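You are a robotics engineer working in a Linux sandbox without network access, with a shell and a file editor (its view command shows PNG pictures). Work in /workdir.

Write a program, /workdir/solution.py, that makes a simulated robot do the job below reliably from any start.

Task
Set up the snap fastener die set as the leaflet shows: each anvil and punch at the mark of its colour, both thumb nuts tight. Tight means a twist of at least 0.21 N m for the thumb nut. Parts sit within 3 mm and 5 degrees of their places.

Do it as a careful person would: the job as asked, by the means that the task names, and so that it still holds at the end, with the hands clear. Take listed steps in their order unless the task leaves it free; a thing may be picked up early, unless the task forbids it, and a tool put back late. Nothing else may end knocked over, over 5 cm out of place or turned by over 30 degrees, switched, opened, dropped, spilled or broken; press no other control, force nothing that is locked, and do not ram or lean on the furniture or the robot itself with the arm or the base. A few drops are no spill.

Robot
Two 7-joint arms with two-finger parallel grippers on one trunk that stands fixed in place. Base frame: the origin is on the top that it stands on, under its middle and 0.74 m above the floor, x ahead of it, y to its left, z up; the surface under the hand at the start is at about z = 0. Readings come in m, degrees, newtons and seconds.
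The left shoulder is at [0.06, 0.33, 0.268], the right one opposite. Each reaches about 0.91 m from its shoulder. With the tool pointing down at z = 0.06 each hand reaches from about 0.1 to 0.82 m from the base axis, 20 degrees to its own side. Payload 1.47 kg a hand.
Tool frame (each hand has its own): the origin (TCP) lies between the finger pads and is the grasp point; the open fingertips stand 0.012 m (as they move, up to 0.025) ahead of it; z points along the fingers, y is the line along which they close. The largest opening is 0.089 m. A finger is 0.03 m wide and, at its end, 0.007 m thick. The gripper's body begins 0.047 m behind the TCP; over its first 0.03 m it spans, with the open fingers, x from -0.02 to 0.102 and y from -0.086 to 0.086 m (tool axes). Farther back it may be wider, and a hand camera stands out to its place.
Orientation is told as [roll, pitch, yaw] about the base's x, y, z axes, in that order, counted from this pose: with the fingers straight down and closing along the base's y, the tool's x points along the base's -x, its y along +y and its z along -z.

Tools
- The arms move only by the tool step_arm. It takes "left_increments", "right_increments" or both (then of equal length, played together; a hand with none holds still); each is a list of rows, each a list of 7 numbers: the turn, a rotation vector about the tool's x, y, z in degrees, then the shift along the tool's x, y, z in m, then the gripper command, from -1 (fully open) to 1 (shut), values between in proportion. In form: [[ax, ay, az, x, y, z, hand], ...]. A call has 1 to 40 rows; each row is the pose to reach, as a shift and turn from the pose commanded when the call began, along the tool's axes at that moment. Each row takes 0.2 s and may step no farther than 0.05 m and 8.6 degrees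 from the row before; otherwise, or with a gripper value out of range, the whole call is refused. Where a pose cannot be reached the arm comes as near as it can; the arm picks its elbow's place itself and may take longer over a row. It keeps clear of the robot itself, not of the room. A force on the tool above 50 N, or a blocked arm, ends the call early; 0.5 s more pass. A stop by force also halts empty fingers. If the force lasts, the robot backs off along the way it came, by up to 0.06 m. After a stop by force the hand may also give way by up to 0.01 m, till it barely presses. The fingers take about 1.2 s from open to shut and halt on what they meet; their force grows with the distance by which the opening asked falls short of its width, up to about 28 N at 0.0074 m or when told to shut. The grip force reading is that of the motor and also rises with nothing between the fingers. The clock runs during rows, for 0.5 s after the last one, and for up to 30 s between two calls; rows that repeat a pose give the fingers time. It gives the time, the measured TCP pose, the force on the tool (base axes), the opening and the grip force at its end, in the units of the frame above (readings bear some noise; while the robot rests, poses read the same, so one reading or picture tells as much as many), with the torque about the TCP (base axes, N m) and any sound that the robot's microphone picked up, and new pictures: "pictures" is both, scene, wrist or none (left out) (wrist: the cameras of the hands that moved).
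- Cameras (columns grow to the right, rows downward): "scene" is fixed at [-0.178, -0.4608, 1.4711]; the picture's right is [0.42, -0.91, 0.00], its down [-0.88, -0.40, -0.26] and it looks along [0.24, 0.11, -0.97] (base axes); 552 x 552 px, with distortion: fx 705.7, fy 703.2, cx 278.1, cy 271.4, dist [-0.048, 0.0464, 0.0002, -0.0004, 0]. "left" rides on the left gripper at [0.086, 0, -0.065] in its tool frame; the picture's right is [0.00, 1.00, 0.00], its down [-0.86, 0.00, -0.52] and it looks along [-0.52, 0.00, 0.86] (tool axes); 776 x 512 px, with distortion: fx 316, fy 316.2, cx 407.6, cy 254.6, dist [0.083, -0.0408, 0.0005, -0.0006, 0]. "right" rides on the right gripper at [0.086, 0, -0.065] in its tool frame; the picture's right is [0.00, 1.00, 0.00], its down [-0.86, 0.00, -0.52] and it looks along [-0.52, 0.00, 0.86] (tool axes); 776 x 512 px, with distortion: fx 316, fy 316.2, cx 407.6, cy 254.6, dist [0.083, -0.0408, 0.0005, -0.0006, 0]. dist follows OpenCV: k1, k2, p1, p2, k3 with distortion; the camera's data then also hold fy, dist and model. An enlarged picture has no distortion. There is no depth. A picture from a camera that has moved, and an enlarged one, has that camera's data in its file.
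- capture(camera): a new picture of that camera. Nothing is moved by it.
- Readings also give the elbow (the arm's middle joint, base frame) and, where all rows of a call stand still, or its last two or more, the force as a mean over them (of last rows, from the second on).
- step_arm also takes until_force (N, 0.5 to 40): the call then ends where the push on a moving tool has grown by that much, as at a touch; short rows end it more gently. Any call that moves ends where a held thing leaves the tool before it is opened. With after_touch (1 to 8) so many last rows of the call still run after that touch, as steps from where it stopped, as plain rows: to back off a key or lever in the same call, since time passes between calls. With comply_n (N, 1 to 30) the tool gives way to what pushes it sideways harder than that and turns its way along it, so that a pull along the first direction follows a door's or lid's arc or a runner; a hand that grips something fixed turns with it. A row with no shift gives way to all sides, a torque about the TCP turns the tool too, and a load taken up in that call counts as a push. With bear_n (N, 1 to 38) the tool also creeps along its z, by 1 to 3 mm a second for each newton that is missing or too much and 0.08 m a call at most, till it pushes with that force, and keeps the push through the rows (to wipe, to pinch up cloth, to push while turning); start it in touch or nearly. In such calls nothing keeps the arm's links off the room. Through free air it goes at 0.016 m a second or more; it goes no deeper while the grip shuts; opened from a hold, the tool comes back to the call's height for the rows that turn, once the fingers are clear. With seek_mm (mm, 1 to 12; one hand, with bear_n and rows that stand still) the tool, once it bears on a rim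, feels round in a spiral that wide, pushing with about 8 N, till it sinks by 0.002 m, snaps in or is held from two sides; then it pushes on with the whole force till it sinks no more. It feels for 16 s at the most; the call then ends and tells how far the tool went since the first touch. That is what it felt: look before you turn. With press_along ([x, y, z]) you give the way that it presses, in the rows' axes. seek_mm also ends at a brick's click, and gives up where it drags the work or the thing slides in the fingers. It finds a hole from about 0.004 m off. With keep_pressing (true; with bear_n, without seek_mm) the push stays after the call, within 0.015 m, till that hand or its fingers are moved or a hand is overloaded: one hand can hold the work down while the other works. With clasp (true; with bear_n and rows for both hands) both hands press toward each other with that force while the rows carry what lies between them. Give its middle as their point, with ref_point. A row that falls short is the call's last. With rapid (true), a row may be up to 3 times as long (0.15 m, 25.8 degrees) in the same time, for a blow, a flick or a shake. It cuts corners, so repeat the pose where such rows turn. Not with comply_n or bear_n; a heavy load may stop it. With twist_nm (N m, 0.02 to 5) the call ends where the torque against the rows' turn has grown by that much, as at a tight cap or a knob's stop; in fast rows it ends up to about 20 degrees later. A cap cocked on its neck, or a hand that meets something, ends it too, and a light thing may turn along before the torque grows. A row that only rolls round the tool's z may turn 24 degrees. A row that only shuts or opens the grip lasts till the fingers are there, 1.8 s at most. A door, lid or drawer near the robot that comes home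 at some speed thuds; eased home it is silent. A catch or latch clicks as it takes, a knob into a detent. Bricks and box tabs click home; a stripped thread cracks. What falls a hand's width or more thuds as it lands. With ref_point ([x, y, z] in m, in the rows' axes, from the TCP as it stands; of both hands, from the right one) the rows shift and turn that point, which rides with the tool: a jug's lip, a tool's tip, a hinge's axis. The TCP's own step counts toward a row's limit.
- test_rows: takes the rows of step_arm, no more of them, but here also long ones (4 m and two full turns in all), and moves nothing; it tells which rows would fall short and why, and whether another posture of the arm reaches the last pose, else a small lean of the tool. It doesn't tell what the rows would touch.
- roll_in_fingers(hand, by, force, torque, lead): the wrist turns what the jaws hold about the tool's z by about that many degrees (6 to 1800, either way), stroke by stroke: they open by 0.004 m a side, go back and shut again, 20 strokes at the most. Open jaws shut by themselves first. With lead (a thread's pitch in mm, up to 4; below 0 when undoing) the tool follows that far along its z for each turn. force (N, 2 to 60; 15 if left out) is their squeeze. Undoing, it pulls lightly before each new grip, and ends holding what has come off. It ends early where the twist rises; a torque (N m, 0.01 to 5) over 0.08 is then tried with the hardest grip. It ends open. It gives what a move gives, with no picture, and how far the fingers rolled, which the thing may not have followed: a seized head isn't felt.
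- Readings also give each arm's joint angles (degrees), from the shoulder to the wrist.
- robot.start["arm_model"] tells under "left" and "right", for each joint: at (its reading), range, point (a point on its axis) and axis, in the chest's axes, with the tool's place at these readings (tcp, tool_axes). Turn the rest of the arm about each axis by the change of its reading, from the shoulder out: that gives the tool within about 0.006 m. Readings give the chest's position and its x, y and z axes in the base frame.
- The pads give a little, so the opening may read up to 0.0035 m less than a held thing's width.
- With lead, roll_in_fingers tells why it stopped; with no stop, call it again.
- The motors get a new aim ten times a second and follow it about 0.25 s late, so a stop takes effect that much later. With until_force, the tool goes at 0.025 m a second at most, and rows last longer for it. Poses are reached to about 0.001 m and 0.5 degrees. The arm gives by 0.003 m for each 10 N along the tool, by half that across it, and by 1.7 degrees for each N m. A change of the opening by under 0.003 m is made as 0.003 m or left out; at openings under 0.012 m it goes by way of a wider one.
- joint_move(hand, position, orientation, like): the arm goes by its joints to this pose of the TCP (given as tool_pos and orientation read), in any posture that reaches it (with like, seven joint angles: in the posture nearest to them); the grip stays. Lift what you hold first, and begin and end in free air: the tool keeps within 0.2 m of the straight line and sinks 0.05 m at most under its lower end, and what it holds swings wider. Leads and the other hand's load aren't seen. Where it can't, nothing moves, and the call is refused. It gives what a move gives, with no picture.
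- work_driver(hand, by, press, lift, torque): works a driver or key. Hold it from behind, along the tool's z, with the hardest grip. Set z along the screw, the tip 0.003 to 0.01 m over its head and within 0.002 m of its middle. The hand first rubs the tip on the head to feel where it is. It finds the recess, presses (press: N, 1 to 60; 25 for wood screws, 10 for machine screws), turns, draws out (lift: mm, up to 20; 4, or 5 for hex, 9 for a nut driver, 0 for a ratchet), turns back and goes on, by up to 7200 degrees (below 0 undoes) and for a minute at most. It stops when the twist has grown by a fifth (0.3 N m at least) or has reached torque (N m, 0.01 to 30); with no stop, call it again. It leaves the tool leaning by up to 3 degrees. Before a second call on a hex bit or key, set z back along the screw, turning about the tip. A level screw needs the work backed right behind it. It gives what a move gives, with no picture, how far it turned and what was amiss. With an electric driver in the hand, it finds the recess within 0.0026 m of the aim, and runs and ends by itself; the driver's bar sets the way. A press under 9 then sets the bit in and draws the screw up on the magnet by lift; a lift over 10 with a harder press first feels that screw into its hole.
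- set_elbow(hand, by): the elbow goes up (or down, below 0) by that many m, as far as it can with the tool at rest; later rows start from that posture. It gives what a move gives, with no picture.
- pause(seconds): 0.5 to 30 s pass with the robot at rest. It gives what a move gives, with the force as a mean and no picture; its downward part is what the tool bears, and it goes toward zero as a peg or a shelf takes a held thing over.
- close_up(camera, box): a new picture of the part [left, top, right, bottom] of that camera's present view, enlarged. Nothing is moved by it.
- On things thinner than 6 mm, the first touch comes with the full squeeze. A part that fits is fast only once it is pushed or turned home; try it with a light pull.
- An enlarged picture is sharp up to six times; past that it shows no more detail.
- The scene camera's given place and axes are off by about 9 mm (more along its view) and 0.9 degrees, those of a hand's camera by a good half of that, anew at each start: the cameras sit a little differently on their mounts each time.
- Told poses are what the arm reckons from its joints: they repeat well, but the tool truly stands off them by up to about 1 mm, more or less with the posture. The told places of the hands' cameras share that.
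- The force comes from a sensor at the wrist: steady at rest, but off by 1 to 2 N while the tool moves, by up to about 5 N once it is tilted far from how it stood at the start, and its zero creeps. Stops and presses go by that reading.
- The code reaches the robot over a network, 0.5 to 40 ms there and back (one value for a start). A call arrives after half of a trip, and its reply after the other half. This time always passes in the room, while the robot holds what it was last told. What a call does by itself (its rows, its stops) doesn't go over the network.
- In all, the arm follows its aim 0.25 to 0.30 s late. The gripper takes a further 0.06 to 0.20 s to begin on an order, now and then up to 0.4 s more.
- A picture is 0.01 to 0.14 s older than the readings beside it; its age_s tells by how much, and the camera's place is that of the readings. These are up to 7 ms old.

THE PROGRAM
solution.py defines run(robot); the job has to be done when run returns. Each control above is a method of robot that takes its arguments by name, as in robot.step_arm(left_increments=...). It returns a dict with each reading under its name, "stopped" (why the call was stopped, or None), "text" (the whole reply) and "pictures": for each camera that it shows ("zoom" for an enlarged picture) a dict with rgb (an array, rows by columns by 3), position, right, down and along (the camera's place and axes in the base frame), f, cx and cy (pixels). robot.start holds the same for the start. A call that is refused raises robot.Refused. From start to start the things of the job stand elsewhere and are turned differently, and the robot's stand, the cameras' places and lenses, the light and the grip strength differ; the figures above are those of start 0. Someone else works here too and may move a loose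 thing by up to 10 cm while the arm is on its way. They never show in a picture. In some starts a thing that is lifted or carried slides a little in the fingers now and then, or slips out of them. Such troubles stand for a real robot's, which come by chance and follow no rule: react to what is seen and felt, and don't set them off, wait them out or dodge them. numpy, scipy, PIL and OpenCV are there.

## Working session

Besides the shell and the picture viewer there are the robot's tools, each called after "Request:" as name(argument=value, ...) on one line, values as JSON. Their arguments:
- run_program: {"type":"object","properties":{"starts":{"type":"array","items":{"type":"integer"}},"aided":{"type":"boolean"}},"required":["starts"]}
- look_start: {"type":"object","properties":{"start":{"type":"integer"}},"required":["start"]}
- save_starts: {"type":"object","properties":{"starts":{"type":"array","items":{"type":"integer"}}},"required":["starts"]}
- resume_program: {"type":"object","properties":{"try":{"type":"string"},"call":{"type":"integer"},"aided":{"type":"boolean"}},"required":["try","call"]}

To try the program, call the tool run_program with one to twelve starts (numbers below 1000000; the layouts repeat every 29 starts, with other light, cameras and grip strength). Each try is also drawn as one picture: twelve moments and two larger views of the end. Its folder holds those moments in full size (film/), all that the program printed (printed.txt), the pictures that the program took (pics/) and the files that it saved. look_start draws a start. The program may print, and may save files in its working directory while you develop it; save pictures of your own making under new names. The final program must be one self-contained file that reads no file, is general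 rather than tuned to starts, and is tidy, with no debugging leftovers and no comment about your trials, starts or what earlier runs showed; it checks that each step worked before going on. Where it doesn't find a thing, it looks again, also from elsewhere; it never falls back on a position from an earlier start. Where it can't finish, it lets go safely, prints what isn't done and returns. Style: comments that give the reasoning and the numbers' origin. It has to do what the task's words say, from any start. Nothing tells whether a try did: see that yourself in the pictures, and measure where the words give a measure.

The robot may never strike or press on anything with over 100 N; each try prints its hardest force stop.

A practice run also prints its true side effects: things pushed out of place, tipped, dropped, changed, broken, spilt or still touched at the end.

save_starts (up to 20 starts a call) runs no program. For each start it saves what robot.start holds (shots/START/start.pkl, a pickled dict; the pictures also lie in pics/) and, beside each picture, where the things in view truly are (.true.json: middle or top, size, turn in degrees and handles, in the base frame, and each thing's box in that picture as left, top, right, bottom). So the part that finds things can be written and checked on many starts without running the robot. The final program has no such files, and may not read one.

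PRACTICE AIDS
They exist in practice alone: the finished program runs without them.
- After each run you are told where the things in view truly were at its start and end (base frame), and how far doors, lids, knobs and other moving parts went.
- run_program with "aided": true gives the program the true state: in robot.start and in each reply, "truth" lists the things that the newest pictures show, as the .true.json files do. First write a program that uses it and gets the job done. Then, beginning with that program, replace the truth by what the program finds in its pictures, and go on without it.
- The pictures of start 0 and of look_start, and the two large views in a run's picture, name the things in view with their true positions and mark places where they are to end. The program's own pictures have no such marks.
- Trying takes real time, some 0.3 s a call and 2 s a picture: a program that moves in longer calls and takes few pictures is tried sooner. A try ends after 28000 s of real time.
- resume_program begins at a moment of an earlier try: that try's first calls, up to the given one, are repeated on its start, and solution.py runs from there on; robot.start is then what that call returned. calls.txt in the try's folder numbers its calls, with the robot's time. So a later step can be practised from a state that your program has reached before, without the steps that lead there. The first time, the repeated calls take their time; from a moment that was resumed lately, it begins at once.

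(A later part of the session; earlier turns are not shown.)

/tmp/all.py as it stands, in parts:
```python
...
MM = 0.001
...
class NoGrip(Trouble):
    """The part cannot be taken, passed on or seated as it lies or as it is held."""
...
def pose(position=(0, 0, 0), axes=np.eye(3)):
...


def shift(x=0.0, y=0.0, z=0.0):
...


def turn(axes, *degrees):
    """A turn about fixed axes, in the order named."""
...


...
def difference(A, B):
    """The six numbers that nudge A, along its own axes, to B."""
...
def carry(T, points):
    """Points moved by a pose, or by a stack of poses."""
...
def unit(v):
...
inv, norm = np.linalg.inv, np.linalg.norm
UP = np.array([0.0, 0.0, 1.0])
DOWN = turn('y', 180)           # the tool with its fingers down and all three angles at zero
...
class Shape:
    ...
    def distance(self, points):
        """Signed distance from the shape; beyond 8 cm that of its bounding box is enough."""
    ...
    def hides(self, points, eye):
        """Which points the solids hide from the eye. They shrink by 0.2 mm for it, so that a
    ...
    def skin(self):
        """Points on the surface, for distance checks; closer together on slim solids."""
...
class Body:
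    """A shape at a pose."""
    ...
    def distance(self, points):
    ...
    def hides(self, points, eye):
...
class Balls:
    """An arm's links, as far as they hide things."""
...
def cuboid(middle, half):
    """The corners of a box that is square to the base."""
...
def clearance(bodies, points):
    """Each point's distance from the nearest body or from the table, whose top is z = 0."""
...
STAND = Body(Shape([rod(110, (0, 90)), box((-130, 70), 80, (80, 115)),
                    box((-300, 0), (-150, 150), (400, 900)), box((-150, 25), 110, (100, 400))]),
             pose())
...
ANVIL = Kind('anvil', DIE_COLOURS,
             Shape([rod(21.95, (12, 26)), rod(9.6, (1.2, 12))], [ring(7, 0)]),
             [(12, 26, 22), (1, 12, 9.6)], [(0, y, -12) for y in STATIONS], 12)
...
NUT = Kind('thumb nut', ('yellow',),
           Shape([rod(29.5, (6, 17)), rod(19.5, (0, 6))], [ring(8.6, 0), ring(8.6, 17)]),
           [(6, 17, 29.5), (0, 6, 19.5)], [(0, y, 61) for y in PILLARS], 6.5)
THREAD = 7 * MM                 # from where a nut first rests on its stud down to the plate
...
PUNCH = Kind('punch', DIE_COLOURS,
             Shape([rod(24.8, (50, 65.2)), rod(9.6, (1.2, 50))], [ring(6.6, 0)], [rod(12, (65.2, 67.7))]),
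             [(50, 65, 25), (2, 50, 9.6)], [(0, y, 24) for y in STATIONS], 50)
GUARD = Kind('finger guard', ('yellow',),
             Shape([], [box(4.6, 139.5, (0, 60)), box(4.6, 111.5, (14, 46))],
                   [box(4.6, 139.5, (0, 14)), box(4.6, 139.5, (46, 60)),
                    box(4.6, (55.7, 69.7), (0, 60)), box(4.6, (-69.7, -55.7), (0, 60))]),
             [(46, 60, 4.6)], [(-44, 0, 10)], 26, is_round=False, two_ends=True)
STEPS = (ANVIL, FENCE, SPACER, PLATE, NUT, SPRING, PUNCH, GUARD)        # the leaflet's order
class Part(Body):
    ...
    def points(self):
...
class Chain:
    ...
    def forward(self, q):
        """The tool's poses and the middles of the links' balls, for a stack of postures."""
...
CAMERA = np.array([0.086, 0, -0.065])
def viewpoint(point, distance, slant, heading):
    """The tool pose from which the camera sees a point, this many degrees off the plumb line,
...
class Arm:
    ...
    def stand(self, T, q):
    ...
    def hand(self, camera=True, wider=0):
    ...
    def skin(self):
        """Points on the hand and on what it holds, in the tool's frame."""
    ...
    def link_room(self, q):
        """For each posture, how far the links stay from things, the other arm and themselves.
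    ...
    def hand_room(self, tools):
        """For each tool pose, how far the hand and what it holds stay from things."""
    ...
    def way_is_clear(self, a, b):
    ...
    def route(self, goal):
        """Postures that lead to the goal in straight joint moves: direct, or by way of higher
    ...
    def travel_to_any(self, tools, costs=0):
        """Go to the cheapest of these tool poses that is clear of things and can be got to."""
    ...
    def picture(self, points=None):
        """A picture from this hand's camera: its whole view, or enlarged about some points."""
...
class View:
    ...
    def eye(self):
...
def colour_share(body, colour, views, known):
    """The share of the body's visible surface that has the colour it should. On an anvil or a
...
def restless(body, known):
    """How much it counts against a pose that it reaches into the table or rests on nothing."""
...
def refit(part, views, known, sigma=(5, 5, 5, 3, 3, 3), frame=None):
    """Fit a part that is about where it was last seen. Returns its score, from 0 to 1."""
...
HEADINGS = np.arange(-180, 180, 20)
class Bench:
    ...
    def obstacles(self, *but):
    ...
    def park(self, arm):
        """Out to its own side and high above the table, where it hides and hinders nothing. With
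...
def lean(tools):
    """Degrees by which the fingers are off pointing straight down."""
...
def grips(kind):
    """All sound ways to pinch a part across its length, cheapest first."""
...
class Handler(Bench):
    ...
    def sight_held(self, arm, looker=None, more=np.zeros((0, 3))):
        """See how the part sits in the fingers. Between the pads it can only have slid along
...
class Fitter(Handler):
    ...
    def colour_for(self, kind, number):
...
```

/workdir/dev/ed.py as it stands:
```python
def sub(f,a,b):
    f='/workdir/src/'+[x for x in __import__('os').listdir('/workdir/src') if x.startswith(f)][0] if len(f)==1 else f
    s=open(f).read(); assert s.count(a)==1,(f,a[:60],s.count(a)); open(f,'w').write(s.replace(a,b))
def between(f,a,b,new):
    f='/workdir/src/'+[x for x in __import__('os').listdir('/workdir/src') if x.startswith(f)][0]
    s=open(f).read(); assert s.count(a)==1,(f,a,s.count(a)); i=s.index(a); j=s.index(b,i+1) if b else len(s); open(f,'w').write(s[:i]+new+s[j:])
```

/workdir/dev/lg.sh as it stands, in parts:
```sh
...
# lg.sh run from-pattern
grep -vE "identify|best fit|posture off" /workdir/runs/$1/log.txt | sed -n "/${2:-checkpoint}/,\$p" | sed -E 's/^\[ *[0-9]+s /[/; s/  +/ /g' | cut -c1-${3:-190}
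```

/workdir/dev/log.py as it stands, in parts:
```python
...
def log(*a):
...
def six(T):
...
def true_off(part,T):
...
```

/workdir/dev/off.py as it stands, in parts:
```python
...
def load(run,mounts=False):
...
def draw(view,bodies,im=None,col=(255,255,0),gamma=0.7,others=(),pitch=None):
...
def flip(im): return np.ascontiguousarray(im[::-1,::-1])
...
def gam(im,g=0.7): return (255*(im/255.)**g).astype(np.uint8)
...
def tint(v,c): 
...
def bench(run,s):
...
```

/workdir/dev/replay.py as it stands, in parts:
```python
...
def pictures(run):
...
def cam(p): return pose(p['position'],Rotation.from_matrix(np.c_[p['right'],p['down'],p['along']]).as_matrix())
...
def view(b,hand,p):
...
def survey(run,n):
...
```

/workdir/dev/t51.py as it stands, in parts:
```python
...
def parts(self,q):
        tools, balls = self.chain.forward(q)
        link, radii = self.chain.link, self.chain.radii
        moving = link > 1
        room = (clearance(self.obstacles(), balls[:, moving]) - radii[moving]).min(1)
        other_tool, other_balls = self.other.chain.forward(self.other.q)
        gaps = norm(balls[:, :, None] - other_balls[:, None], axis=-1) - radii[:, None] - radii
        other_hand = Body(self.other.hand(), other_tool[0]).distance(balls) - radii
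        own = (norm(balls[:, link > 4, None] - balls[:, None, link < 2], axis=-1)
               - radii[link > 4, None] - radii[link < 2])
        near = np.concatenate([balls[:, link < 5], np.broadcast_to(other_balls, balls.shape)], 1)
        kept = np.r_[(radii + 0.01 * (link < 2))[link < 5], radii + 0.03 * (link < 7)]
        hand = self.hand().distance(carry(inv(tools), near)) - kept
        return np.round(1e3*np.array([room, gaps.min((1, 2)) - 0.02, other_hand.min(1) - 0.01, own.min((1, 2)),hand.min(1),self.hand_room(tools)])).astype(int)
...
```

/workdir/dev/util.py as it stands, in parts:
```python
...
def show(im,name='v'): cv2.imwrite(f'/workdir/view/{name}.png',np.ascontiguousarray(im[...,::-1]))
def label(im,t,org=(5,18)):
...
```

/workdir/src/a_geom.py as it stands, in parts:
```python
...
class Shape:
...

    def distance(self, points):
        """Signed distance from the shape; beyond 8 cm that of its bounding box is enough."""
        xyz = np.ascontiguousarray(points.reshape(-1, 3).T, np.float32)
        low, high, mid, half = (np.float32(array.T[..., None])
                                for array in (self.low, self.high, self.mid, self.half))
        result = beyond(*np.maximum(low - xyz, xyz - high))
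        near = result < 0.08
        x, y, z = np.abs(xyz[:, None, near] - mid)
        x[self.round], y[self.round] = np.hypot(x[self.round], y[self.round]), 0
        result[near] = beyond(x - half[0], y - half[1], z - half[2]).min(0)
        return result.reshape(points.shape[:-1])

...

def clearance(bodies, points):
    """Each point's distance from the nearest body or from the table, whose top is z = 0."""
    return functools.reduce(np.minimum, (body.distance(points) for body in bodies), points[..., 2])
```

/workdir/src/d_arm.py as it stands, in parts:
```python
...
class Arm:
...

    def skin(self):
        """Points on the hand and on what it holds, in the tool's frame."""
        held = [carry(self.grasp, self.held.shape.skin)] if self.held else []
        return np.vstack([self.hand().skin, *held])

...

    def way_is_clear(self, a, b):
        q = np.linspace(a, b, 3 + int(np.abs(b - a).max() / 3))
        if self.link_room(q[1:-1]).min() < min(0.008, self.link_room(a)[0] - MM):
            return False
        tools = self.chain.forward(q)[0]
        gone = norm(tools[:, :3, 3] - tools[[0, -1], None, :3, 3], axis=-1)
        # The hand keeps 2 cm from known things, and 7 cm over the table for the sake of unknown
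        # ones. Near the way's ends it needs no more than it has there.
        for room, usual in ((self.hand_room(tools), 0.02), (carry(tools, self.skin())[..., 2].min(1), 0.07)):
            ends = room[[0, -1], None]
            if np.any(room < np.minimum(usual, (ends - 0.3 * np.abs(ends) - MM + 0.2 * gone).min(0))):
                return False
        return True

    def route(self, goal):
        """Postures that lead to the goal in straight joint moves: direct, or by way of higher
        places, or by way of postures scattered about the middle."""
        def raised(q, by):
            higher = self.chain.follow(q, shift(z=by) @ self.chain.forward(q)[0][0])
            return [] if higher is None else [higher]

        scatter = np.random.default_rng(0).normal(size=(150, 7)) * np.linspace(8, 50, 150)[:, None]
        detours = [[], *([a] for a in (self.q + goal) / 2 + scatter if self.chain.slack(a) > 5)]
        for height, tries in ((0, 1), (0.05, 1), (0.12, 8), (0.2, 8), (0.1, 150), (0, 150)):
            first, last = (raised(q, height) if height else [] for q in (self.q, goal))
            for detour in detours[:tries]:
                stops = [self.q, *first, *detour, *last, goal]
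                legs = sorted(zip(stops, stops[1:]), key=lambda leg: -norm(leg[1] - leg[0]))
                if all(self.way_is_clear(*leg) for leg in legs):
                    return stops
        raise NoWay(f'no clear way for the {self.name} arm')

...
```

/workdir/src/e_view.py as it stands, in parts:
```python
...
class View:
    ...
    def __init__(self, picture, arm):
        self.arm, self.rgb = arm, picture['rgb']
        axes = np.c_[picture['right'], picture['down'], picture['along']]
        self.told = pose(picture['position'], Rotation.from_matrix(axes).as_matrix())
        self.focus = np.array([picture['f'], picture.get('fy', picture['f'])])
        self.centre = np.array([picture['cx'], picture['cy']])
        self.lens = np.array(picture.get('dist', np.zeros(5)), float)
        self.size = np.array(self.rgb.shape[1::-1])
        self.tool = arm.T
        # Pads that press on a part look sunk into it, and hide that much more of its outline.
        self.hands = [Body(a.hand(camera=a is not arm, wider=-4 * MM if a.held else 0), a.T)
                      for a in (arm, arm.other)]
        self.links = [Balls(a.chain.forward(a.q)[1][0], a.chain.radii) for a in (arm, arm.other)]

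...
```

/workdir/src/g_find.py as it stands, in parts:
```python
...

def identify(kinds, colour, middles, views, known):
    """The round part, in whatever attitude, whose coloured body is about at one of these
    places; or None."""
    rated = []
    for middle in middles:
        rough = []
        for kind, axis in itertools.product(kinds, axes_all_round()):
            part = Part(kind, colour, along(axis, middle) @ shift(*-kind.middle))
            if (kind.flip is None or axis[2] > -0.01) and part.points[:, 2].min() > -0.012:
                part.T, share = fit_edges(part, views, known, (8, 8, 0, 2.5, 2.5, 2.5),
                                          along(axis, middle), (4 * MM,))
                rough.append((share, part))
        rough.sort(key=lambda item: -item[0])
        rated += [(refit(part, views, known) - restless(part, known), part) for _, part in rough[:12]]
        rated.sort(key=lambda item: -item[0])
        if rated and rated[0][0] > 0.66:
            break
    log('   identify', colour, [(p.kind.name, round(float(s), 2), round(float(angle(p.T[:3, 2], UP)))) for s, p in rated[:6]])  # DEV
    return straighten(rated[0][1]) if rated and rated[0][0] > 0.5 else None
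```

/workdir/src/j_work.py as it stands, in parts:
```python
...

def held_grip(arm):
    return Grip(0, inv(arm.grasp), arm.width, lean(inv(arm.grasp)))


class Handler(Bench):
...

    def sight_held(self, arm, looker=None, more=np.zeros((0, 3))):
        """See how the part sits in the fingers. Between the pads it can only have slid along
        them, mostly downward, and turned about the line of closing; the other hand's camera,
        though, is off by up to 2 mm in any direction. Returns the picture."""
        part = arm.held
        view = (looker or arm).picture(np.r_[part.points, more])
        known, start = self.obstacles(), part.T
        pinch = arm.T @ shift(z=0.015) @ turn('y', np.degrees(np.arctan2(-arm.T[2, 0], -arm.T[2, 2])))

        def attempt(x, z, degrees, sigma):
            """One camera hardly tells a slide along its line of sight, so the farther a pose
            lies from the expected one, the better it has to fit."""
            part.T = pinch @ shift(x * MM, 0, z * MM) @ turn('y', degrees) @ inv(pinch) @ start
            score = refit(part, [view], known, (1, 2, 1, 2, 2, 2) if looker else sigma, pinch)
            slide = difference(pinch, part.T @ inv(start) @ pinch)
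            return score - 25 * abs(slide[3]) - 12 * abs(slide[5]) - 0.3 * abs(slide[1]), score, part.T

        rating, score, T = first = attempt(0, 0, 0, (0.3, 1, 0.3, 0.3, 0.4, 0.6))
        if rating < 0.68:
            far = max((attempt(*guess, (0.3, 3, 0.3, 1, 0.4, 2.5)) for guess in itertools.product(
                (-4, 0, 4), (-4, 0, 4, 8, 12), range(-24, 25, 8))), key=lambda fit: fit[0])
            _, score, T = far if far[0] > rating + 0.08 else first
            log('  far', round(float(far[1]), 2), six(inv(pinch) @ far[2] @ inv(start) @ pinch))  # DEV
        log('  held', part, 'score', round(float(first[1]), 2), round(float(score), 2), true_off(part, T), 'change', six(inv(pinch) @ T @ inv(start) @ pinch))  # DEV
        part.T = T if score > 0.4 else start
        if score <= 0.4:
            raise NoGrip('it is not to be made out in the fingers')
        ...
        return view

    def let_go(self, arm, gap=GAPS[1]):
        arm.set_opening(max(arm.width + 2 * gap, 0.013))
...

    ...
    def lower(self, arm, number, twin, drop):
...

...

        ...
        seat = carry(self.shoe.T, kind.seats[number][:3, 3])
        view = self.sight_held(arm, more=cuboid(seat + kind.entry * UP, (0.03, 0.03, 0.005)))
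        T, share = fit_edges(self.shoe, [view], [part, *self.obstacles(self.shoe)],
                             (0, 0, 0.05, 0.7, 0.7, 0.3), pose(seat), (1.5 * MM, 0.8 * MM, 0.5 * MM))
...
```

```bash
cd /workdir/dev && cat > t54.py <<'E'
from replay import *
for p in pictures(sys.argv[1]):
    if int(p['name'].split('_')[0])<int(sys.argv[2]): continue
    c=cam(p); ray=c[:3,:3]@np.r_[(np.array([388,256])-(p['cx'],p['cy']))/p['f'],1]; print(p['name'][:5],int(c[2,3]*100),np.round((c[:3,3]+ray*(0.04-c[2,3])/ray[2])[:2]*100).astype(int),end='; ')
E
python3 t54.py 034_start319 470
```

```text
473_z 15 [ 26 -61]; 482_z 20 [ 32 -22]; 485_z 17 [ 27 -19]; 491_z 22 [ 28 -19]; 497_z 18 [29  5]; 504_z 24 [  9 -33]; 507_z 22 [ 17 -30]; 513_z 22 [ 20 -27]; 518_z 15 [32  8]; 524_z 36 [ 26 -22]; 526_z 28 [ 18 -22]; 531_z 25 [33 10]; 533_z 25 [33  8]; 538_z 17 [31 -7]; 543_z 18 [35 -1]; 553_z 19 [ 449 -681]; 555_z 19 [ 391 -599]; 569_z 26 [ 24 -29]; 572_z 23 [ 24 -24]; 578_z 24 [ 24 -20]; 583_z 15 [32  8]; 591_z 28 [ 19 -21]; 593_z 36 [ 25 -20]; 598_z 25 [32 11]; 600_z 25 [32  8]; 610_z 15 [32  8]; 616_z 28 [ 19 -20]; 618_z 36 [ 25 -22]; 624_z 25 [33 10]; 626_z 25 [31 11]; 630_z 15 [32  9]; 640_z 28 [ 19 -21]; 642_z 36 [ 25 -20]; 647_z 25 [32 11]; 649_z 25 [34  9]; 653_z 16 [33  8]; 658_z 17 [31  6]; 667_z 28 [ 19 -21]; 669_z 36 [ 25 -20]; 671_r 41 [40 -6]; 676_l 41 [32  7]; 681_r 41 [ 32 -19]; 683_z 25 [35 -5]; 685_z 25 [36 -4]; 689_z 11 [34 -4]; 698_z 29 [ 22 -20]; 701_z 27 [ 24 -21]; 708_z 26 [ 23 -21]; 716_z 19 [38 13]; 731_z 33 [ 21 -21]; 733_z 35 [ 26 -23]; 738_z 29 [38 13]; 740_z 31 [38 15]; 744_z 19 [38 13]; 759_z 28 [ 19 -20]; 761_z 36 [ 25 -20]; 766_z 29 [38 14]; 768_z 31 [38 13]; 772_z 19 [38 13]; 786_z 28 [ 19 -20]; 788_z 36 [ 25 -20]; 793_z 29 [38 15]; 795_z 31 [38 13];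 799_z 19 [38 13]; 814_z 28 [ 19 -21]; 816_z 36 [ 25 -22]; 820_z 29 [38 15]; 822_z 31 [38 13]; 826_z 19 [38 13]; 841_z 32 [ 21 -21]; 843_z 35 [ 27 -22]; 848_z 29 [37 15]; 850_z 31 [38 14]; 859_z 21 [37 14]; 869_z 23 [ 21 -16]; 872_z 21 [ 21 -18]; 879_z 42 [ 18 -21]; 881_z 42 [ 21 -23]; 883_z 32 [ 21 -23]; 886_z 35 [ 24 -20]; 
```

```bash
cd /workdir/dev && cat > sheet.py <<'E'
from replay import *
run,n=sys.argv[1],int(sys.argv[2]); want=[]
for a in sys.argv[3:]:
    a=[int(x) for x in a.split('-')]; want+=range(a[0],a[-1]+1)
P=[p for p in pictures(run) if int(p['name'].split('_')[0]) in want]
w=1500//n
ims=[label(cv2.resize(flip(gam(p['rgb'])),(w,w*512//776),interpolation=cv2.INTER_AREA),p['name']) for p in P]
ims+= [ims[0]*0]*(-len(ims)%n)
show(np.vstack([np.hstack(ims[i:i+n]) for i in range(0,len(ims),n)])); print(len(P))
E
python3 sheet.py 034_start319 4 518 531 533 583 600 610 630 658; sed -n '665,700p' ../runs/034_start319/calls.txt | awk '{printf "%s:%s:%s ", $1,$2,substr($4,1,5)}'
```

```text
8
665:1693.3:step_ 666:1695.7:step_ 667:1697.2:step_ 668:1698.8:step_ 669:1700.1:joint 670:1701.1:step_ 671:1703.0:step_ 672:1704.1:step_ 673:1705.3:step_ 674:1706.0:step_ 675:1708.1:joint 676:1709.5:joint 677:1712.1:joint 678:1714.2:joint 679:1714.2:close 680:1719.1:joint 681:1719.1:close 682:1721.4:joint 683:1723.1:joint 684:1726.2:joint 685:1728.5:joint 686:1728.5:close 687:1733.7:joint 688:1733.7:close 689:1741.7:step_ 690:1744.4:joint 691:1745.3:step_ 692:1745.3:close 693:1746.3:step_ 694:1748.6:step_ 695:1750.2:step_ 696:1751.7:step_ 697:1753.3:joint 698:1754.2:step_ 699:1756.1:step_ 700:1757.5:step_ 
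```

View /workdir/view/v.png

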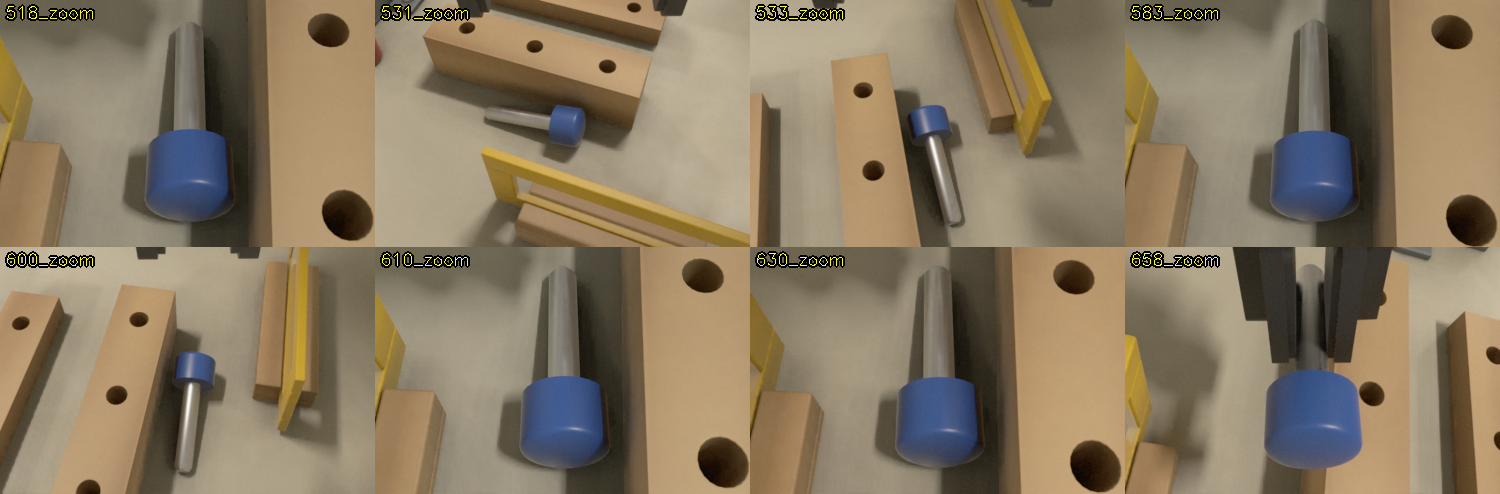

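```bash
cd /workdir && rm -rf src_bak36 && cp -r src src_bak36 && cd dev && python3 - <<'E'
from ed import *
# B: exact distances for balls
sub('a','''    def distance(self, points):
        """Signed distance from the shape; beyond 8 cm that of its bounding box is enough."""''',
'''    def distance(self, points, exact=0.08):
        """Signed distance from the shape. Farther off than exact, that of its bounding box will do."""''')
sub('a','near = result < 0.08','near = result < exact')
sub('a','''    def distance(self, points):
        return self.shape.distance(carry(inv(self.T), points))''','''    def distance(self, points, exact=0.08):
        return self.shape.distance(carry(inv(self.T), points), exact)''')
sub('a','''def clearance(bodies, points):''','''def clearance(bodies, points, exact=0.08):''')
sub('a','(body.distance(points) for body in bodies), points[..., 2])','(body.distance(points, exact) for body in bodies), points[..., 2])')
sub('d','''        moving = link > 1
        room = (clearance(self.obstacles(), balls[:, moving]) - radii[moving]).min(1)''','''        moving, far = link > 1, radii.max() + 0.08
        room = (clearance(self.obstacles(), balls[:, moving], far) - radii[moving]).min(1)''')
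sub('d','other_tool[0]).distance(balls) - radii','other_tool[0]).distance(balls, far) - radii')
sub('d','self.hand().distance(carry(inv(tools), near)) - kept','self.hand().distance(carry(inv(tools), near), far) - kept')
# A: relaxation only at the true ends
between('d','    def way_is_clear','    def route','''    def way_is_clear(self, a, b, goal):
        """Whether the leg from posture a to b, on the way to this goal, keeps clear of things."""
        q = np.r_[[self.q, goal], np.linspace(a, b, 3 + int(np.abs(b - a).max() / 3))]
        links = self.link_room(q)
        if links.min() < min(0.008, links[0] - MM):
            return False
        tools = self.chain.forward(q)[0]
        gone = norm(tools[:, :3, 3] - tools[:2, None, :3, 3], axis=-1)
        # The hand keeps 2 cm from known things, and 7 cm over the table for the sake of unknown
        # ones. Near where it stands and near the goal it needs no more than it has there.
        for room, usual in ((self.hand_room(tools), 0.02), (carry(tools, self.skin())[..., 2].min(1), 0.07)):
            ends = room[:2, None]
            if np.any(room < np.minimum(usual, (ends - 0.3 * np.abs(ends) - MM + 0.2 * gone).min(0))):
                return False
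        return True

''')
sub('d','self.way_is_clear(*leg) for leg','self.way_is_clear(*leg, goal) for leg')
E
cat > t55.py <<'E'
# route success on recorded (start, goal) pairs, and the least height on the way
from t47 import *
tot=bad=0; t0=time.time()
for run in sys.argv[1:]:
    meta=[]
    with open(f'/workdir/runs/{run}/views.pkl','rb') as fh:
        while fh.peek(1): meta+=pickle.load(fh)
    for m,n in zip(meta[20:],meta[21:]):
        if m['hand']!=n['hand'] or np.abs(m['q']-n['q']).max()<8: continue
        b=bench(run,n['state']); arm=b.arms[m['hand']=='right']; arm.stand(m['tool'],m['q']); tot+=1
        try:
            stops=arm.route(n['q'])
        except NoWay as e: bad+=1; print(run,m['n'],e,arm.hand_room(np.array([m['tool'],n['tool']])),arm.link_room(np.array([m['q'],n['q']])))
print(tot,bad,time.time()-t0)
E
python3 t55.py 036_start301 036_start298 036_start302 030_start21 030_start23; python3 t50.py | grep -c ok; python3 t49.py | sed -n 5p; python3 t53.py | grep swing; nproc
```

```text
401 0 34.88647937774658
10
[  12.62  -13.12   34.06  110.59   18.6    91.88 -136.  ]
swing to [-10.68  -5.05  65.1  111.39 -11.8   42.3  -91.29] [ 408.96 -128.18  346.08] z [ 99.4  120.88 145.61 173.37 203.84 236.73 271.66 308.25 346.08]
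swing to [ -1.64 -23.37  42.09 148.57  13.4   59.37 -31.  ] [296.36 137.4  139.1 ] z [346.08 309.16 275.88 246.08 219.5  195.85 174.79 155.97 139.09]
2
```

```bash
cd /workdir && cat > solution.py <<'E'
import numpy as np
def run(robot):
    s=robot.start
    for k in s:
        if 'tool_pos' in k or 'orientation' in k or 'opening' in k or 'ft_force' in k: print(k,s[k])
    h='left' if s['left_opening']<0.03 else 'right'
    r=robot.capture(camera=h)
    tr=r['truth']; tr=tr['things'] if isinstance(tr,dict) else tr
    for t in tr:
        if t['name'] in('punch','urethane spring') and t['centre'][1]<-0.09: print({k:v for k,v in t.items() if k not in('box',)})
E
```

```text
(no output)
```

Request:
resume_program(try="034_start298", call=541, aided=true)

```text
start 298: the program ran to its end; ended at 1354 s after 1 calls; force stops 0; side effects: die punch green is still touched; picture: runs/037_start298/film.png
truly, at the start (base frame, m): anvil middle [0.069, 0.164, 0.013], turned -89.0 degrees; punch middle [0.311, 0.106, 0.01], turned -45.0 degrees; urethane spring middle [0.144, -0.129, 0.01], turned -20.0 degrees; anvil middle [0.085, 0.049, 0.013], turned 87.0 degrees; punch middle [0.311, 0.253, 0.032], turned -26.0 degrees; urethane spring middle [0.203, -0.381, 0.01], turned 150.0 degrees; anvil middle [0.222, 0.299, 0.013], turned 31.0 degrees; punch middle [0.24, 0.22, 0.01], turned 3.0 degrees; urethane spring middle [0.242, -0.434, 0.01], turned 64.0 degrees; cloth fence middle [0.365, -0.078, 0.008], turned -69.0 degrees; guide plate middle [0.376, -0.314, 0.01], turned -90.0 degrees; pillar spacer middle [0.271, -0.288, 0.02], turned -2.0 degrees; pillar spacer middle [0.428, -0.199, 0.02], turned 71.0 degrees; finger guard middle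 [0.375, 0.29, 0.035], turned -90.0 degrees; thumb nut middle [0.318, -0.345, 0.009], turned 20.0 degrees; thumb nut middle [0.401, -0.506, 0.009], turned -148.0 degrees
truly, at the end (base frame, m): anvil middle [0.245, -0.015, 0.021], turned 168.0 degrees; punch middle [0.245, -0.015, 0.078], turned 69.0 degrees; urethane spring middle [0.246, -0.06, 0.084], turned -21.0 degrees; anvil middle [0.245, -0.06, 0.021], turned 101.0 degrees; punch middle [0.246, -0.059, 0.078], turned -19.0 degrees; urethane spring middle [0.244, -0.015, 0.084], turned 149.0 degrees; anvil middle [0.245, -0.105, 0.021], turned 47.0 degrees; punch middle [0.245, -0.104, 0.133], turned -36.0 degrees; urethane spring middle [0.245, -0.105, 0.084], turned 125.0 degrees; cloth fence middle [0.281, -0.061, 0.028], turned -90.0 degrees; guide plate middle [0.245, -0.059, 0.07], turned -90.0 degrees; pillar spacer middle [0.245, -0.16, 0.04], turned -1.0 degrees; finger guard middle [0.375, 0.29, 0.035], turned -90.0 degrees; thumb nut middle [0.245, -0.16, 0.083], turned 58.0 degrees; thumb nut middle [0.245, 0.04, 0.083], turned -51.0 degrees; leaflet middle [0.566, -0.046, 0.133], turned -87.0 degrees
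left_tool_pos [0.251, -0.0976, 0.1723]
left_orientation [-0.2, -39.5, -134.4]
left_ft_force [1.0, 0.8, -1.2]
left_opening 0.0243
right_tool_pos [0.1004, -0.729, 0.3298]
right_orientation [-0.1, 0.0, 120.1]
right_ft_force [0.2, -0.4, 0.3]
right_opening 0.0317
{'name': 'punch', 'centre': [0.245, -0.104, 0.133], 'size': [0.025, 0.025, 0.068], 'yaw': -36.0, 'tilt': 11, 'foot_top_z': [0.097, 0.169]}
{'name': 'urethane spring', 'centre': [0.245, -0.105, 0.084], 'size': [0.025, 0.025, 0.02], 'yaw': 125.0, 'tilt': 0, 'foot_top_z': [0.074, 0.094]}
```

Request:
resume_program(try="034_start298", call=543, aided=true)

```text
start 298: the program ran to its end; ended at 1363 s after 1 calls; force stops 0; side effects: die punch green is still touched; picture: runs/038_start298/film.png
truly, at the start (base frame, m): anvil middle [0.069, 0.164, 0.013], turned -89.0 degrees; punch middle [0.311, 0.106, 0.01], turned -45.0 degrees; urethane spring middle [0.144, -0.129, 0.01], turned -20.0 degrees; anvil middle [0.085, 0.049, 0.013], turned 87.0 degrees; punch middle [0.311, 0.253, 0.032], turned -26.0 degrees; urethane spring middle [0.203, -0.381, 0.01], turned 150.0 degrees; anvil middle [0.222, 0.299, 0.013], turned 31.0 degrees; punch middle [0.24, 0.22, 0.01], turned 3.0 degrees; urethane spring middle [0.242, -0.434, 0.01], turned 64.0 degrees; cloth fence middle [0.365, -0.078, 0.008], turned -69.0 degrees; guide plate middle [0.376, -0.314, 0.01], turned -90.0 degrees; pillar spacer middle [0.271, -0.288, 0.02], turned -2.0 degrees; pillar spacer middle [0.428, -0.199, 0.02], turned 71.0 degrees; finger guard middle [0.375, 0.29, 0.035], turned -90.0 degrees; thumb nut middle [0.318, -0.345, 0.009], turned 20.0 degrees; thumb nut middle [0.401, -0.506, 0.009], turned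 -148.0 degrees
truly, at the end (base frame, m): anvil middle [0.245, -0.015, 0.021], turned 168.0 degrees; punch middle [0.245, -0.015, 0.078], turned 69.0 degrees; urethane spring middle [0.246, -0.06, 0.084], turned -21.0 degrees; anvil middle [0.245, -0.06, 0.021], turned 101.0 degrees; punch middle [0.246, -0.059, 0.078], turned -19.0 degrees; urethane spring middle [0.244, -0.015, 0.084], turned 149.0 degrees; anvil middle [0.245, -0.105, 0.021], turned 47.0 degrees; punch middle [0.245, -0.1, 0.108], turned -36.0 degrees; urethane spring middle [0.249, -0.096, 0.089], turned 127.0 degrees; cloth fence middle [0.281, -0.061, 0.028], turned -90.0 degrees; guide plate middle [0.245, -0.059, 0.07], turned -90.0 degrees; pillar spacer middle [0.245, -0.16, 0.04], turned -1.0 degrees; finger guard middle [0.375, 0.29, 0.035], turned -90.0 degrees; thumb nut middle [0.245, -0.16, 0.083], turned 58.0 degrees; thumb nut middle [0.245, 0.04, 0.083], turned -51.0 degrees; leaflet middle [0.566, -0.046, 0.133], turned -87.0 degrees
left_tool_pos [0.25, -0.0952, 0.1456]
left_orientation [-0.5, -40.4, -134.2]
left_ft_force [1.2, 1.0, 0.4]
left_opening 0.0248
right_tool_pos [0.1005, -0.7289, 0.3298]
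right_orientation [-0.1, 0.0, 120.1]
right_ft_force [0.2, -0.4, 0.2]
right_opening 0.0317
{'name': 'punch', 'centre': [0.245, -0.1, 0.108], 'size': [0.025, 0.025, 0.068], 'yaw': -36.0, 'tilt': 17, 'foot_top_z': [0.071, 0.144]}
{'name': 'urethane spring', 'centre': [0.249, -0.096, 0.089], 'size': [0.025, 0.025, 0.02], 'yaw': 127.0, 'tilt': 0, 'foot_top_z': [0.079, 0.099]}
```

```bash
cd /workdir/dev && cat > t56.py <<'E'
from replay import *
import off
off.true_off=lambda *a:''
b,views,rest=survey('034_start298',298)
P={p['name'][:3]:p for p in rest}; arm=b.arms[0]
b.fixtures=[STAND,b.shoe]
for kind in STEPS[:6]:
    for k,s in enumerate(kind.seats): b.parts.append(Part(kind,b.colour_for(kind,k),b.shoe.T@s)); b.parts[-1].seat=k
T541=shift(0.251, -0.0976, 0.1723)@turn('xyz',-0.2, -39.5, -134.4)@DOWN
part=Part(PUNCH,'green',np.eye(4)); b.parts.append(part)
for n in ('579','585','588','595'): 
    T=cam(P[n])@inv(arm.CAM); print(n,lean(T),T[:3,3]*1e3)
c=carry(inv(T541),[0.245,-0.104,0.133])
g=min((g for g in grips(PUNCH) if g.slant==50),key=lambda g:norm(carry(inv(g.tool),0.0339*UP)-c)); print(carry(inv(g.tool),0.0339*UP)*1e3,c*1e3)
arm.held,arm.grasp,arm.width=part,inv(g.tool),0.025
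V=[]
for n in('585','588'):
    arm.grasp=inv(g.tool); v=view(b,'left',P[n]); V.append((v,part.T)); arm.picture=lambda pts: v
    b.sight_held(arm)
    start=V[-1][1]; head=pose(carry(start,PUNCH.middle),arm.T[:3,:3]); known=b.obstacles()
    out=[]
    for a in range(-16,17,2):
        part.T=head@turn('y',a)@inv(head)@start
        s=refit(part,[v],known,(0.3,0.01,0.3,1,0.4,1),head); out.append(round(float(s),2))
    print(out, colour_share(part,'green',[v],known))
ims=[]
for v,T in V:
    part.T=T; ims+=[flip(draw(v,[part],tint(v,'green')))]
show(np.hstack(ims))
E
python3 t56.py
```

```text
left [ 0.24 -0.06  0.02] [0.26 0.24 0.2  0.32]
right [ 0.25 -0.06  0.02] [0.09 0.44 0.42 0.31]
579 30.782844702021702 [388.05 128.9   82.14]
585 50.14799870488869 [254.63 -94.56 193.95]
588 46.33737177642511 [253.62 -96.71 169.58]
595 39.57093312025341 [252.64 -99.92 199.59]
[18.08  0.   35.56] [18.23  0.32 35.9 ]
  far 0.67 [-0.16 -3.64  0.02  2.2  -0.63 -1.09]
  held green punch score 0.48 0.67  change [-0.16 -3.64  0.02  2.2  -0.63 -1.09]
[0.39, 0.43, 0.5, 0.58, 0.5, 0.52, 0.64, 0.46, 0.47, 0.53, 0.57, 0.5, 0.45, 0.44, 0.34, 0.27, 0.24] 0.29411764705882354
  far 0.65 [-0.01 -8.39  0.02  0.38 -0.49  3.3 ]
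  held green punch score 0.48 0.65  change [-0.01 -8.39  0.02  0.38 -0.49  3.3 ]
[0.63, 0.61, 0.61, 0.6, 0.55, 0.58, 0.47, 0.54, 0.48, 0.5, 0.59, 0.5, 0.52, 0.53, 0.5, 0.34, 0.33] 0.29411764705882354
```

View /workdir/view/v.png

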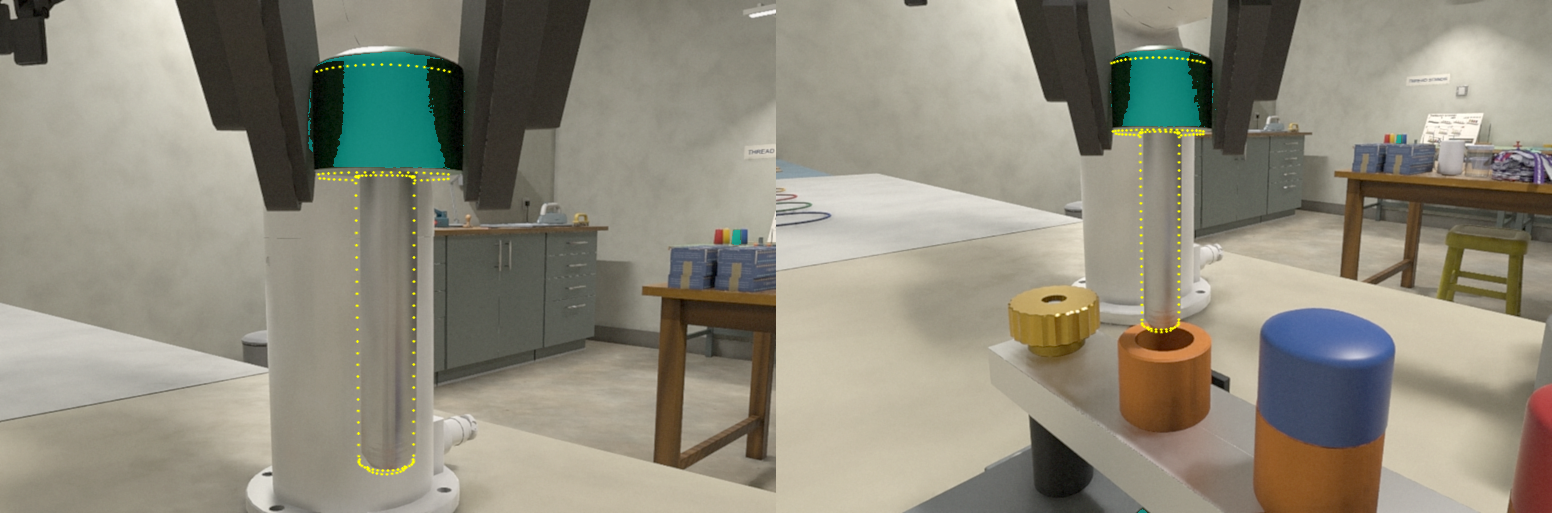

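```bash
cd /workdir/runs && for r in 036_start301 036_start298 036_start302 030_start21 030_start23 027_start18; do grep -A16 "insert .* guard" $r/log.txt | grep -E "insert|held|down|seek|seated" | sed -E 's/^\[ *[0-9]+s /[/; s/  +/ /g; s/force.*//; s/yellow finger guard//' | cut -c1-150; done
```

```text
[c605 #141] insert  left cost 0 drop 0.0 lean 0
[c606 #142] held  score 0.99 0.99 change [-0.07 0.24 -0.06 0.09 -0.26 0.27]
[c609 #143] held  score 0.99 0.99 change [-0.07 -0.45 -0.08 0.04 0.22 -0.01]
[c611 #143] down: height 0.2 drop 0.0 off [ 0.53 -0.35] 
[c618 #145] seated  0.78 [ 0.09 0.08 -0.09 0.28 0.07 0.54] True
[c523 #122] insert  left cost 0 drop 0.0 lean 0
[c524 #123] held  score 0.91 0.91 change [ 0.04 0.08 -0.25 -0.19 -0.14 -0.18]
[c527 #124] held  score 0.9 0.9 change [-0.1 -0.22 -0.07 0. -0.21 -0.11]
[c529 #124] down: height 0.6 drop 0.0 off [ 0.31 -0.51] 
[c536 #126] seated  0.92 [ 0.12 0.47 -0.1 -0.12 -0.46 0.06] True
[c601 #130] insert  left cost 0 drop 0.0 lean 0
[c602 #131] held  score 0.67 0.67 change [-0.26 0.86 0.1 -0.02 -0.2 -0.13]
[c605 #132] held  score 0.65 0.65 change [-0.04 0.76 0.07 0.41 0. 0.12]
[c607 #132] down: height 23.9 drop 0.0 off [0.02 0.42] 
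[c609 #132] down: height 22.0 drop 0.0 off [0.02 1.62] 
[c611 #132] down: height 19.7 drop 0.0 off [ 0.02 -2.88] 
[c613 #132] down: height 21.0 drop 0.0 off [ 0.82 -0.68] 
[c615 #132] down: height 20.6 drop 0.0 off [-0.68 -0.08] 
[c617 #132] down: height 20.4 drop 0.0 off [-0.38 3.32] 
[c619 #132] down: height 26.7 drop 0.0 off [-0.58 -0.38] 
[c621 #132] down: height 16.1 drop 0.0 off [ 0.22 -0.08] 
[c622 #132] seek: height 5.4 off [ 0.52 -3.78] 
[c629 #134] seated  0.22 [ 1.1 -0.32 -0.05 0.11 1.42 0.34] True
[c642 #137] insert  left cost 25 drop 0.0 lean 10
[c643 #138] held  score 0.97 0.97 change [-0.57 0.17 0.53 0.03 0.35 0.12]
[c646 #139] held  score 0.99 0.99 change [-0.21 0.67 -0.13 0.13 -0.02 -0.1 ]
[c648 #139] down: height 26.8 drop 0.0 off [ 0.51 -0.34] 
[c650 #139] down: height 24.0 drop 0.0 off [0.21 1.96] 
[c652 #139] down: height 25.5 drop 0.0 off [ 0.31 -1.74] 
[c654 #139] down: height 26.5 drop 0.0 off [ 1.41 -0.74] 
[c656 #139] down: height 0.3 drop 0.0 off [-0.19 -0.44] 
[c663 #141] seated  0.88 [-0.27 0.01 0.03 0.07 -0.23 0.61] True
[c584 #132] insert  left cost 0 drop 0.0 lean 0
[c585 #133] held  score 0.87 0.87 TRUE-EST [ 0.2 -0. -0.1] tilt 1 vs 0 change [-0.21 0.1 -0.13 -0.15 -0.17 0.15]
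[c588 #134] held  score 0.81 0.81 TRUE-EST [-0.1 0.5 -0.2] tilt 1 vs 0 change [ 0.11 -0.06 -0.08 0.03 -0.34 0.04]
[c590 #134] down: height 1.0 drop 0.0 off [ 0.09 -0.35] 
[c597 #136] seated  0.79 [-0.01 0.09 -0.28 -0.05 -0.6 -0.03] True
```

```bash
cd /workdir/dev && python3 - <<'E'
from ed import *
sub('g','''def identify(kinds, colour, middles, views, known):''','''def sunken(part, known):
    """Whether a round part's coloured body lies inside some known thing, as it does when a painted
    mark is taken for it. A pillar or a shank in its bore is too little of it to count."""
    skin = part.shape.skin[part.shape.skin[:, 2] >= part.kind.zones[0, 0]]
    return np.mean(clearance(known, carry(part.T, skin)) < -2 * MM) > 0.1


def identify(kinds, colour, middles, views, known):''')
sub('g','''        rated += [(refit(part, views, known) - restless(part, known), part) for _, part in rough[:12]]
''','''        rated += [(refit(part, views, known) - restless(part, known) - sunken(part, known), part)
                  for _, part in rough[:12]]
''')
between('j','    def sight_held','    def let_go','''    def side_view(self, arm):
        """A picture of the held part by the other hand, from about along the line of closing; or
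        None if that hand cannot get there."""
        points, other = arm.held.points, arm.other
        middle = points.mean(0)
        tools = np.array([viewpoint(middle, distance + 0.3 * np.ptp(points, axis=0).max(), slant, heading)
                          for distance in (0.22, 0.3) for slant in (45, 60, 75) for heading in HEADINGS])
        eyes = carry(tools, [CAMERA])[:, 0]
        screens = [Body(arm.hand(), arm.T), arm.links(), *self.obstacles()]
        hidden = np.array([np.any([body.hides(points, eye) for body in screens], 0).mean() for eye in eyes])
        worth = (1 - hidden) * np.abs(unit(eyes - middle) @ arm.T[:3, 1])
        costs = 600 * (1 - worth) + 500 * norm(eyes - middle, axis=1)
        try:
            other.travel_to_any(tools[worth > 0.2], costs[worth > 0.2])
            return other.picture(points)
        except NoWay:
            return None
        finally:
            self.park(other)

    def fit_held(self, arm, stages, slides=((0, 0, 0),)):
        """The likeliest pose of the held part, as (rating, score, pose). It is fitted to one picture
        after the other, each with its own freedom, starting from each of these slides. The farther
        a pose lies from the expected one, the better it has to fit."""
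        held, known, fits = arm.held, self.obstacles(), []
        pinch = arm.T @ shift(z=0.015) @ turn('y', np.degrees(np.arctan2(-arm.T[2, 0], -arm.T[2, 2])))
        for x, z, degrees in slides:
            part = Part(held.kind, held.colour,
                        pinch @ shift(x * MM, 0, z * MM) @ turn('y', degrees) @ inv(pinch) @ held.T)
            scores = [refit(part, [view], known, sigma, pinch) for view, sigma in stages]
            slide = np.abs(difference(pinch, part.T @ inv(held.T) @ pinch))
            fits.append((np.mean(scores) - slide @ (0, 0.3, 0, 25, 0, 12), max(scores), part.T))
            fits[-1] += (scores,)  # DEV
        best = max(fits, key=lambda fit: fit[0])  # DEV
        log('    fit', len(slides), round(float(best[0]), 2), np.array(best[3]), six(inv(pinch) @ best[2] @ inv(held.T) @ pinch), true_off(held, best[2]))  # DEV
        fits = [best[:3]]  # DEV
        return max(fits, key=lambda fit: fit[0])

    def sight_held(self, arm, looker=None, more=np.zeros((0, 3)), doubt=False):
        """See how the part sits in the fingers, with this hand's camera unless a looker is named.
        That camera hardly tells whether a long part has turned toward it, so in doubt the other
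        hand looks from the side. Returns the first picture."""
        part = arm.held
        view = (looker or arm).picture(np.r_[part.points, more])
        best = self.fit_held(arm, [(view, BY_OTHER_HAND if looker else IN_PLACE)])
        stages = [(view, BY_OTHER_HAND if looker else SLID)]
        if ((doubt or best[0] < 0.68) and not looker and max(part.shape.high) > 0.03
                and (side := self.side_view(arm))):
            stages = [(side, BY_OTHER_HAND), (view, TURN_KNOWN)]
            best = self.fit_held(arm, stages)
        if best[0] < 0.68 and (far := self.fit_held(arm, stages, SLIDES))[0] > best[0] + 0.08:
            best = far
        _, score, T = best
        log('  held', part, 'score', round(float(score), 2), true_off(part, T), 'change', six(inv(arm.T) @ T @ inv(part.T) @ arm.T))  # DEV
        if score < 0.4:
            raise NoGrip('it is not to be made out in the fingers')
        part.T, arm.grasp = T, inv(arm.T) @ T
        return view

''')
sub('j','''

def held_grip(arm):''','''# Between the pads a part can only slide, mostly downward, and turn about the line of closing. A
# search starts from these slides: level (mm), down (mm) and round (degrees).
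SLIDES = list(itertools.product((-4, 0, 4), (-4, 0, 4, 8, 12), range(-24, 25, 8)))
# How freely a fit may turn (degrees) and shift (mm) a held part: level, along the line of closing,
# and down. The other hand's camera is off by up to 2 mm in any direction.
IN_PLACE, SLID = (0.3, 1, 0.3, 0.3, 0.4, 0.6), (0.3, 3, 0.3, 1, 0.4, 2.5)
BY_OTHER_HAND, TURN_KNOWN = (0.5, 2, 0.5, 2, 2, 2), (0.3, 0.1, 0.3, 1, 2, 1)


def held_grip(arm):''')
sub('j','''        view = self.sight_held(arm, more=cuboid(seat + kind.entry * UP, (0.03, 0.03, 0.005)))
''','''        view = self.sight_held(arm, more=cuboid(seat + kind.entry * UP, (0.03, 0.03, 0.005)),
                               doubt=kind is GUARD or kind is PUNCH and lean(arm.T) > 25)
''')
sub('d','''    def skin(self):''','''    def links(self):
        return Balls(self.chain.forward(self.q)[1][0], self.chain.radii)

    def skin(self):''')
sub('e','[Balls(a.chain.forward(a.q)[1][0], a.chain.radii) for a in (arm, arm.other)]','[arm.links(), arm.other.links()]')
E
cat > t57.py <<'E'
from replay import *
b,views,rest=survey('034_start301',301); P={p['name'][:3]:p for p in rest}
b.fixtures=[STAND,b.shoe]
for a,c in(('094','096'),('206','208'),('256','258')):
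    V=[view(b,'left',P[a]),view(b,'left',P[c])]
    print(identify([ANVIL,PUNCH],'red',[np.array([0.271,0.185,0.025]),np.array([0.271,0.185,0.015])],V,b.obstacles()))
for kind in STEPS:
    for k,s in enumerate(kind.seats): b.parts.append(Part(kind,b.colour_for(kind,k),b.shoe.T@s@shift(z=-THREAD*(kind is NUT))))
for p in b.parts:
    if p.kind.is_round:
        skin = p.shape.skin[p.shape.skin[:, 2] >= p.kind.zones[0, 0]]
        print(p,[np.mean(clearance(b.obstacles(p), carry(shift(z=-dz*MM)@p.T, skin)) < -2 * MM).round(3) for dz in (0,1.5,2.2)])
E
python3 t57.py
```

```text
left [0.29 0.14 0.02] [0.13 0.08 0.22 0.24]
right [0.29 0.14 0.02] [0.16 0.16 0.34 0.34]
   identify red [('anvil', 0.17, 97), ('punch', 0.16, 83), ('anvil', -0.07, 87), ('anvil', -0.07, 93), ('anvil', -0.19, 84), ('anvil', -0.19, 83)]
None
   identify red [('punch', 0.04, 63), ('anvil', -0.08, 80), ('anvil', -0.1, 99), ('anvil', -0.1, 85), ('anvil', -0.18, 81), ('anvil', -0.19, 89)]
None
   identify red [('anvil', -0.49, 88), ('anvil', -0.62, 75), ('anvil', -0.64, 57), ('anvil', -0.65, 72), ('anvil', -0.65, 63), ('anvil', -0.65, 120)]
None
green anvil [np.float64(0.0), np.float64(0.0), np.float64(0.453)]
blue anvil [np.float64(0.0), np.float64(0.0), np.float64(0.453)]
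red anvil [np.float64(0.0), np.float64(0.0), np.float64(0.453)]
black pillar spacer [np.float64(0.024), np.float64(0.024), np.float64(0.238)]
black pillar spacer [np.float64(0.024), np.float64(0.024), np.float64(0.238)]
yellow thumb nut [np.float64(0.037), np.float64(0.037), np.float64(0.037)]
yellow thumb nut [np.float64(0.037), np.float64(0.037), np.float64(0.037)]
orange urethane spring [np.float64(0.0), np.float64(0.0), np.float64(0.364)]
orange urethane spring [np.float64(0.0), np.float64(0.0), np.float64(0.364)]
orange urethane spring [np.float64(0.0), np.float64(0.0), np.float64(0.364)]
green punch [np.float64(0.0), np.float64(0.0), np.float64(0.168)]
blue punch [np.float64(0.0), np.float64(0.0), np.float64(0.168)]
red punch [np.float64(0.0), np.float64(0.0), np.float64(0.168)]
```

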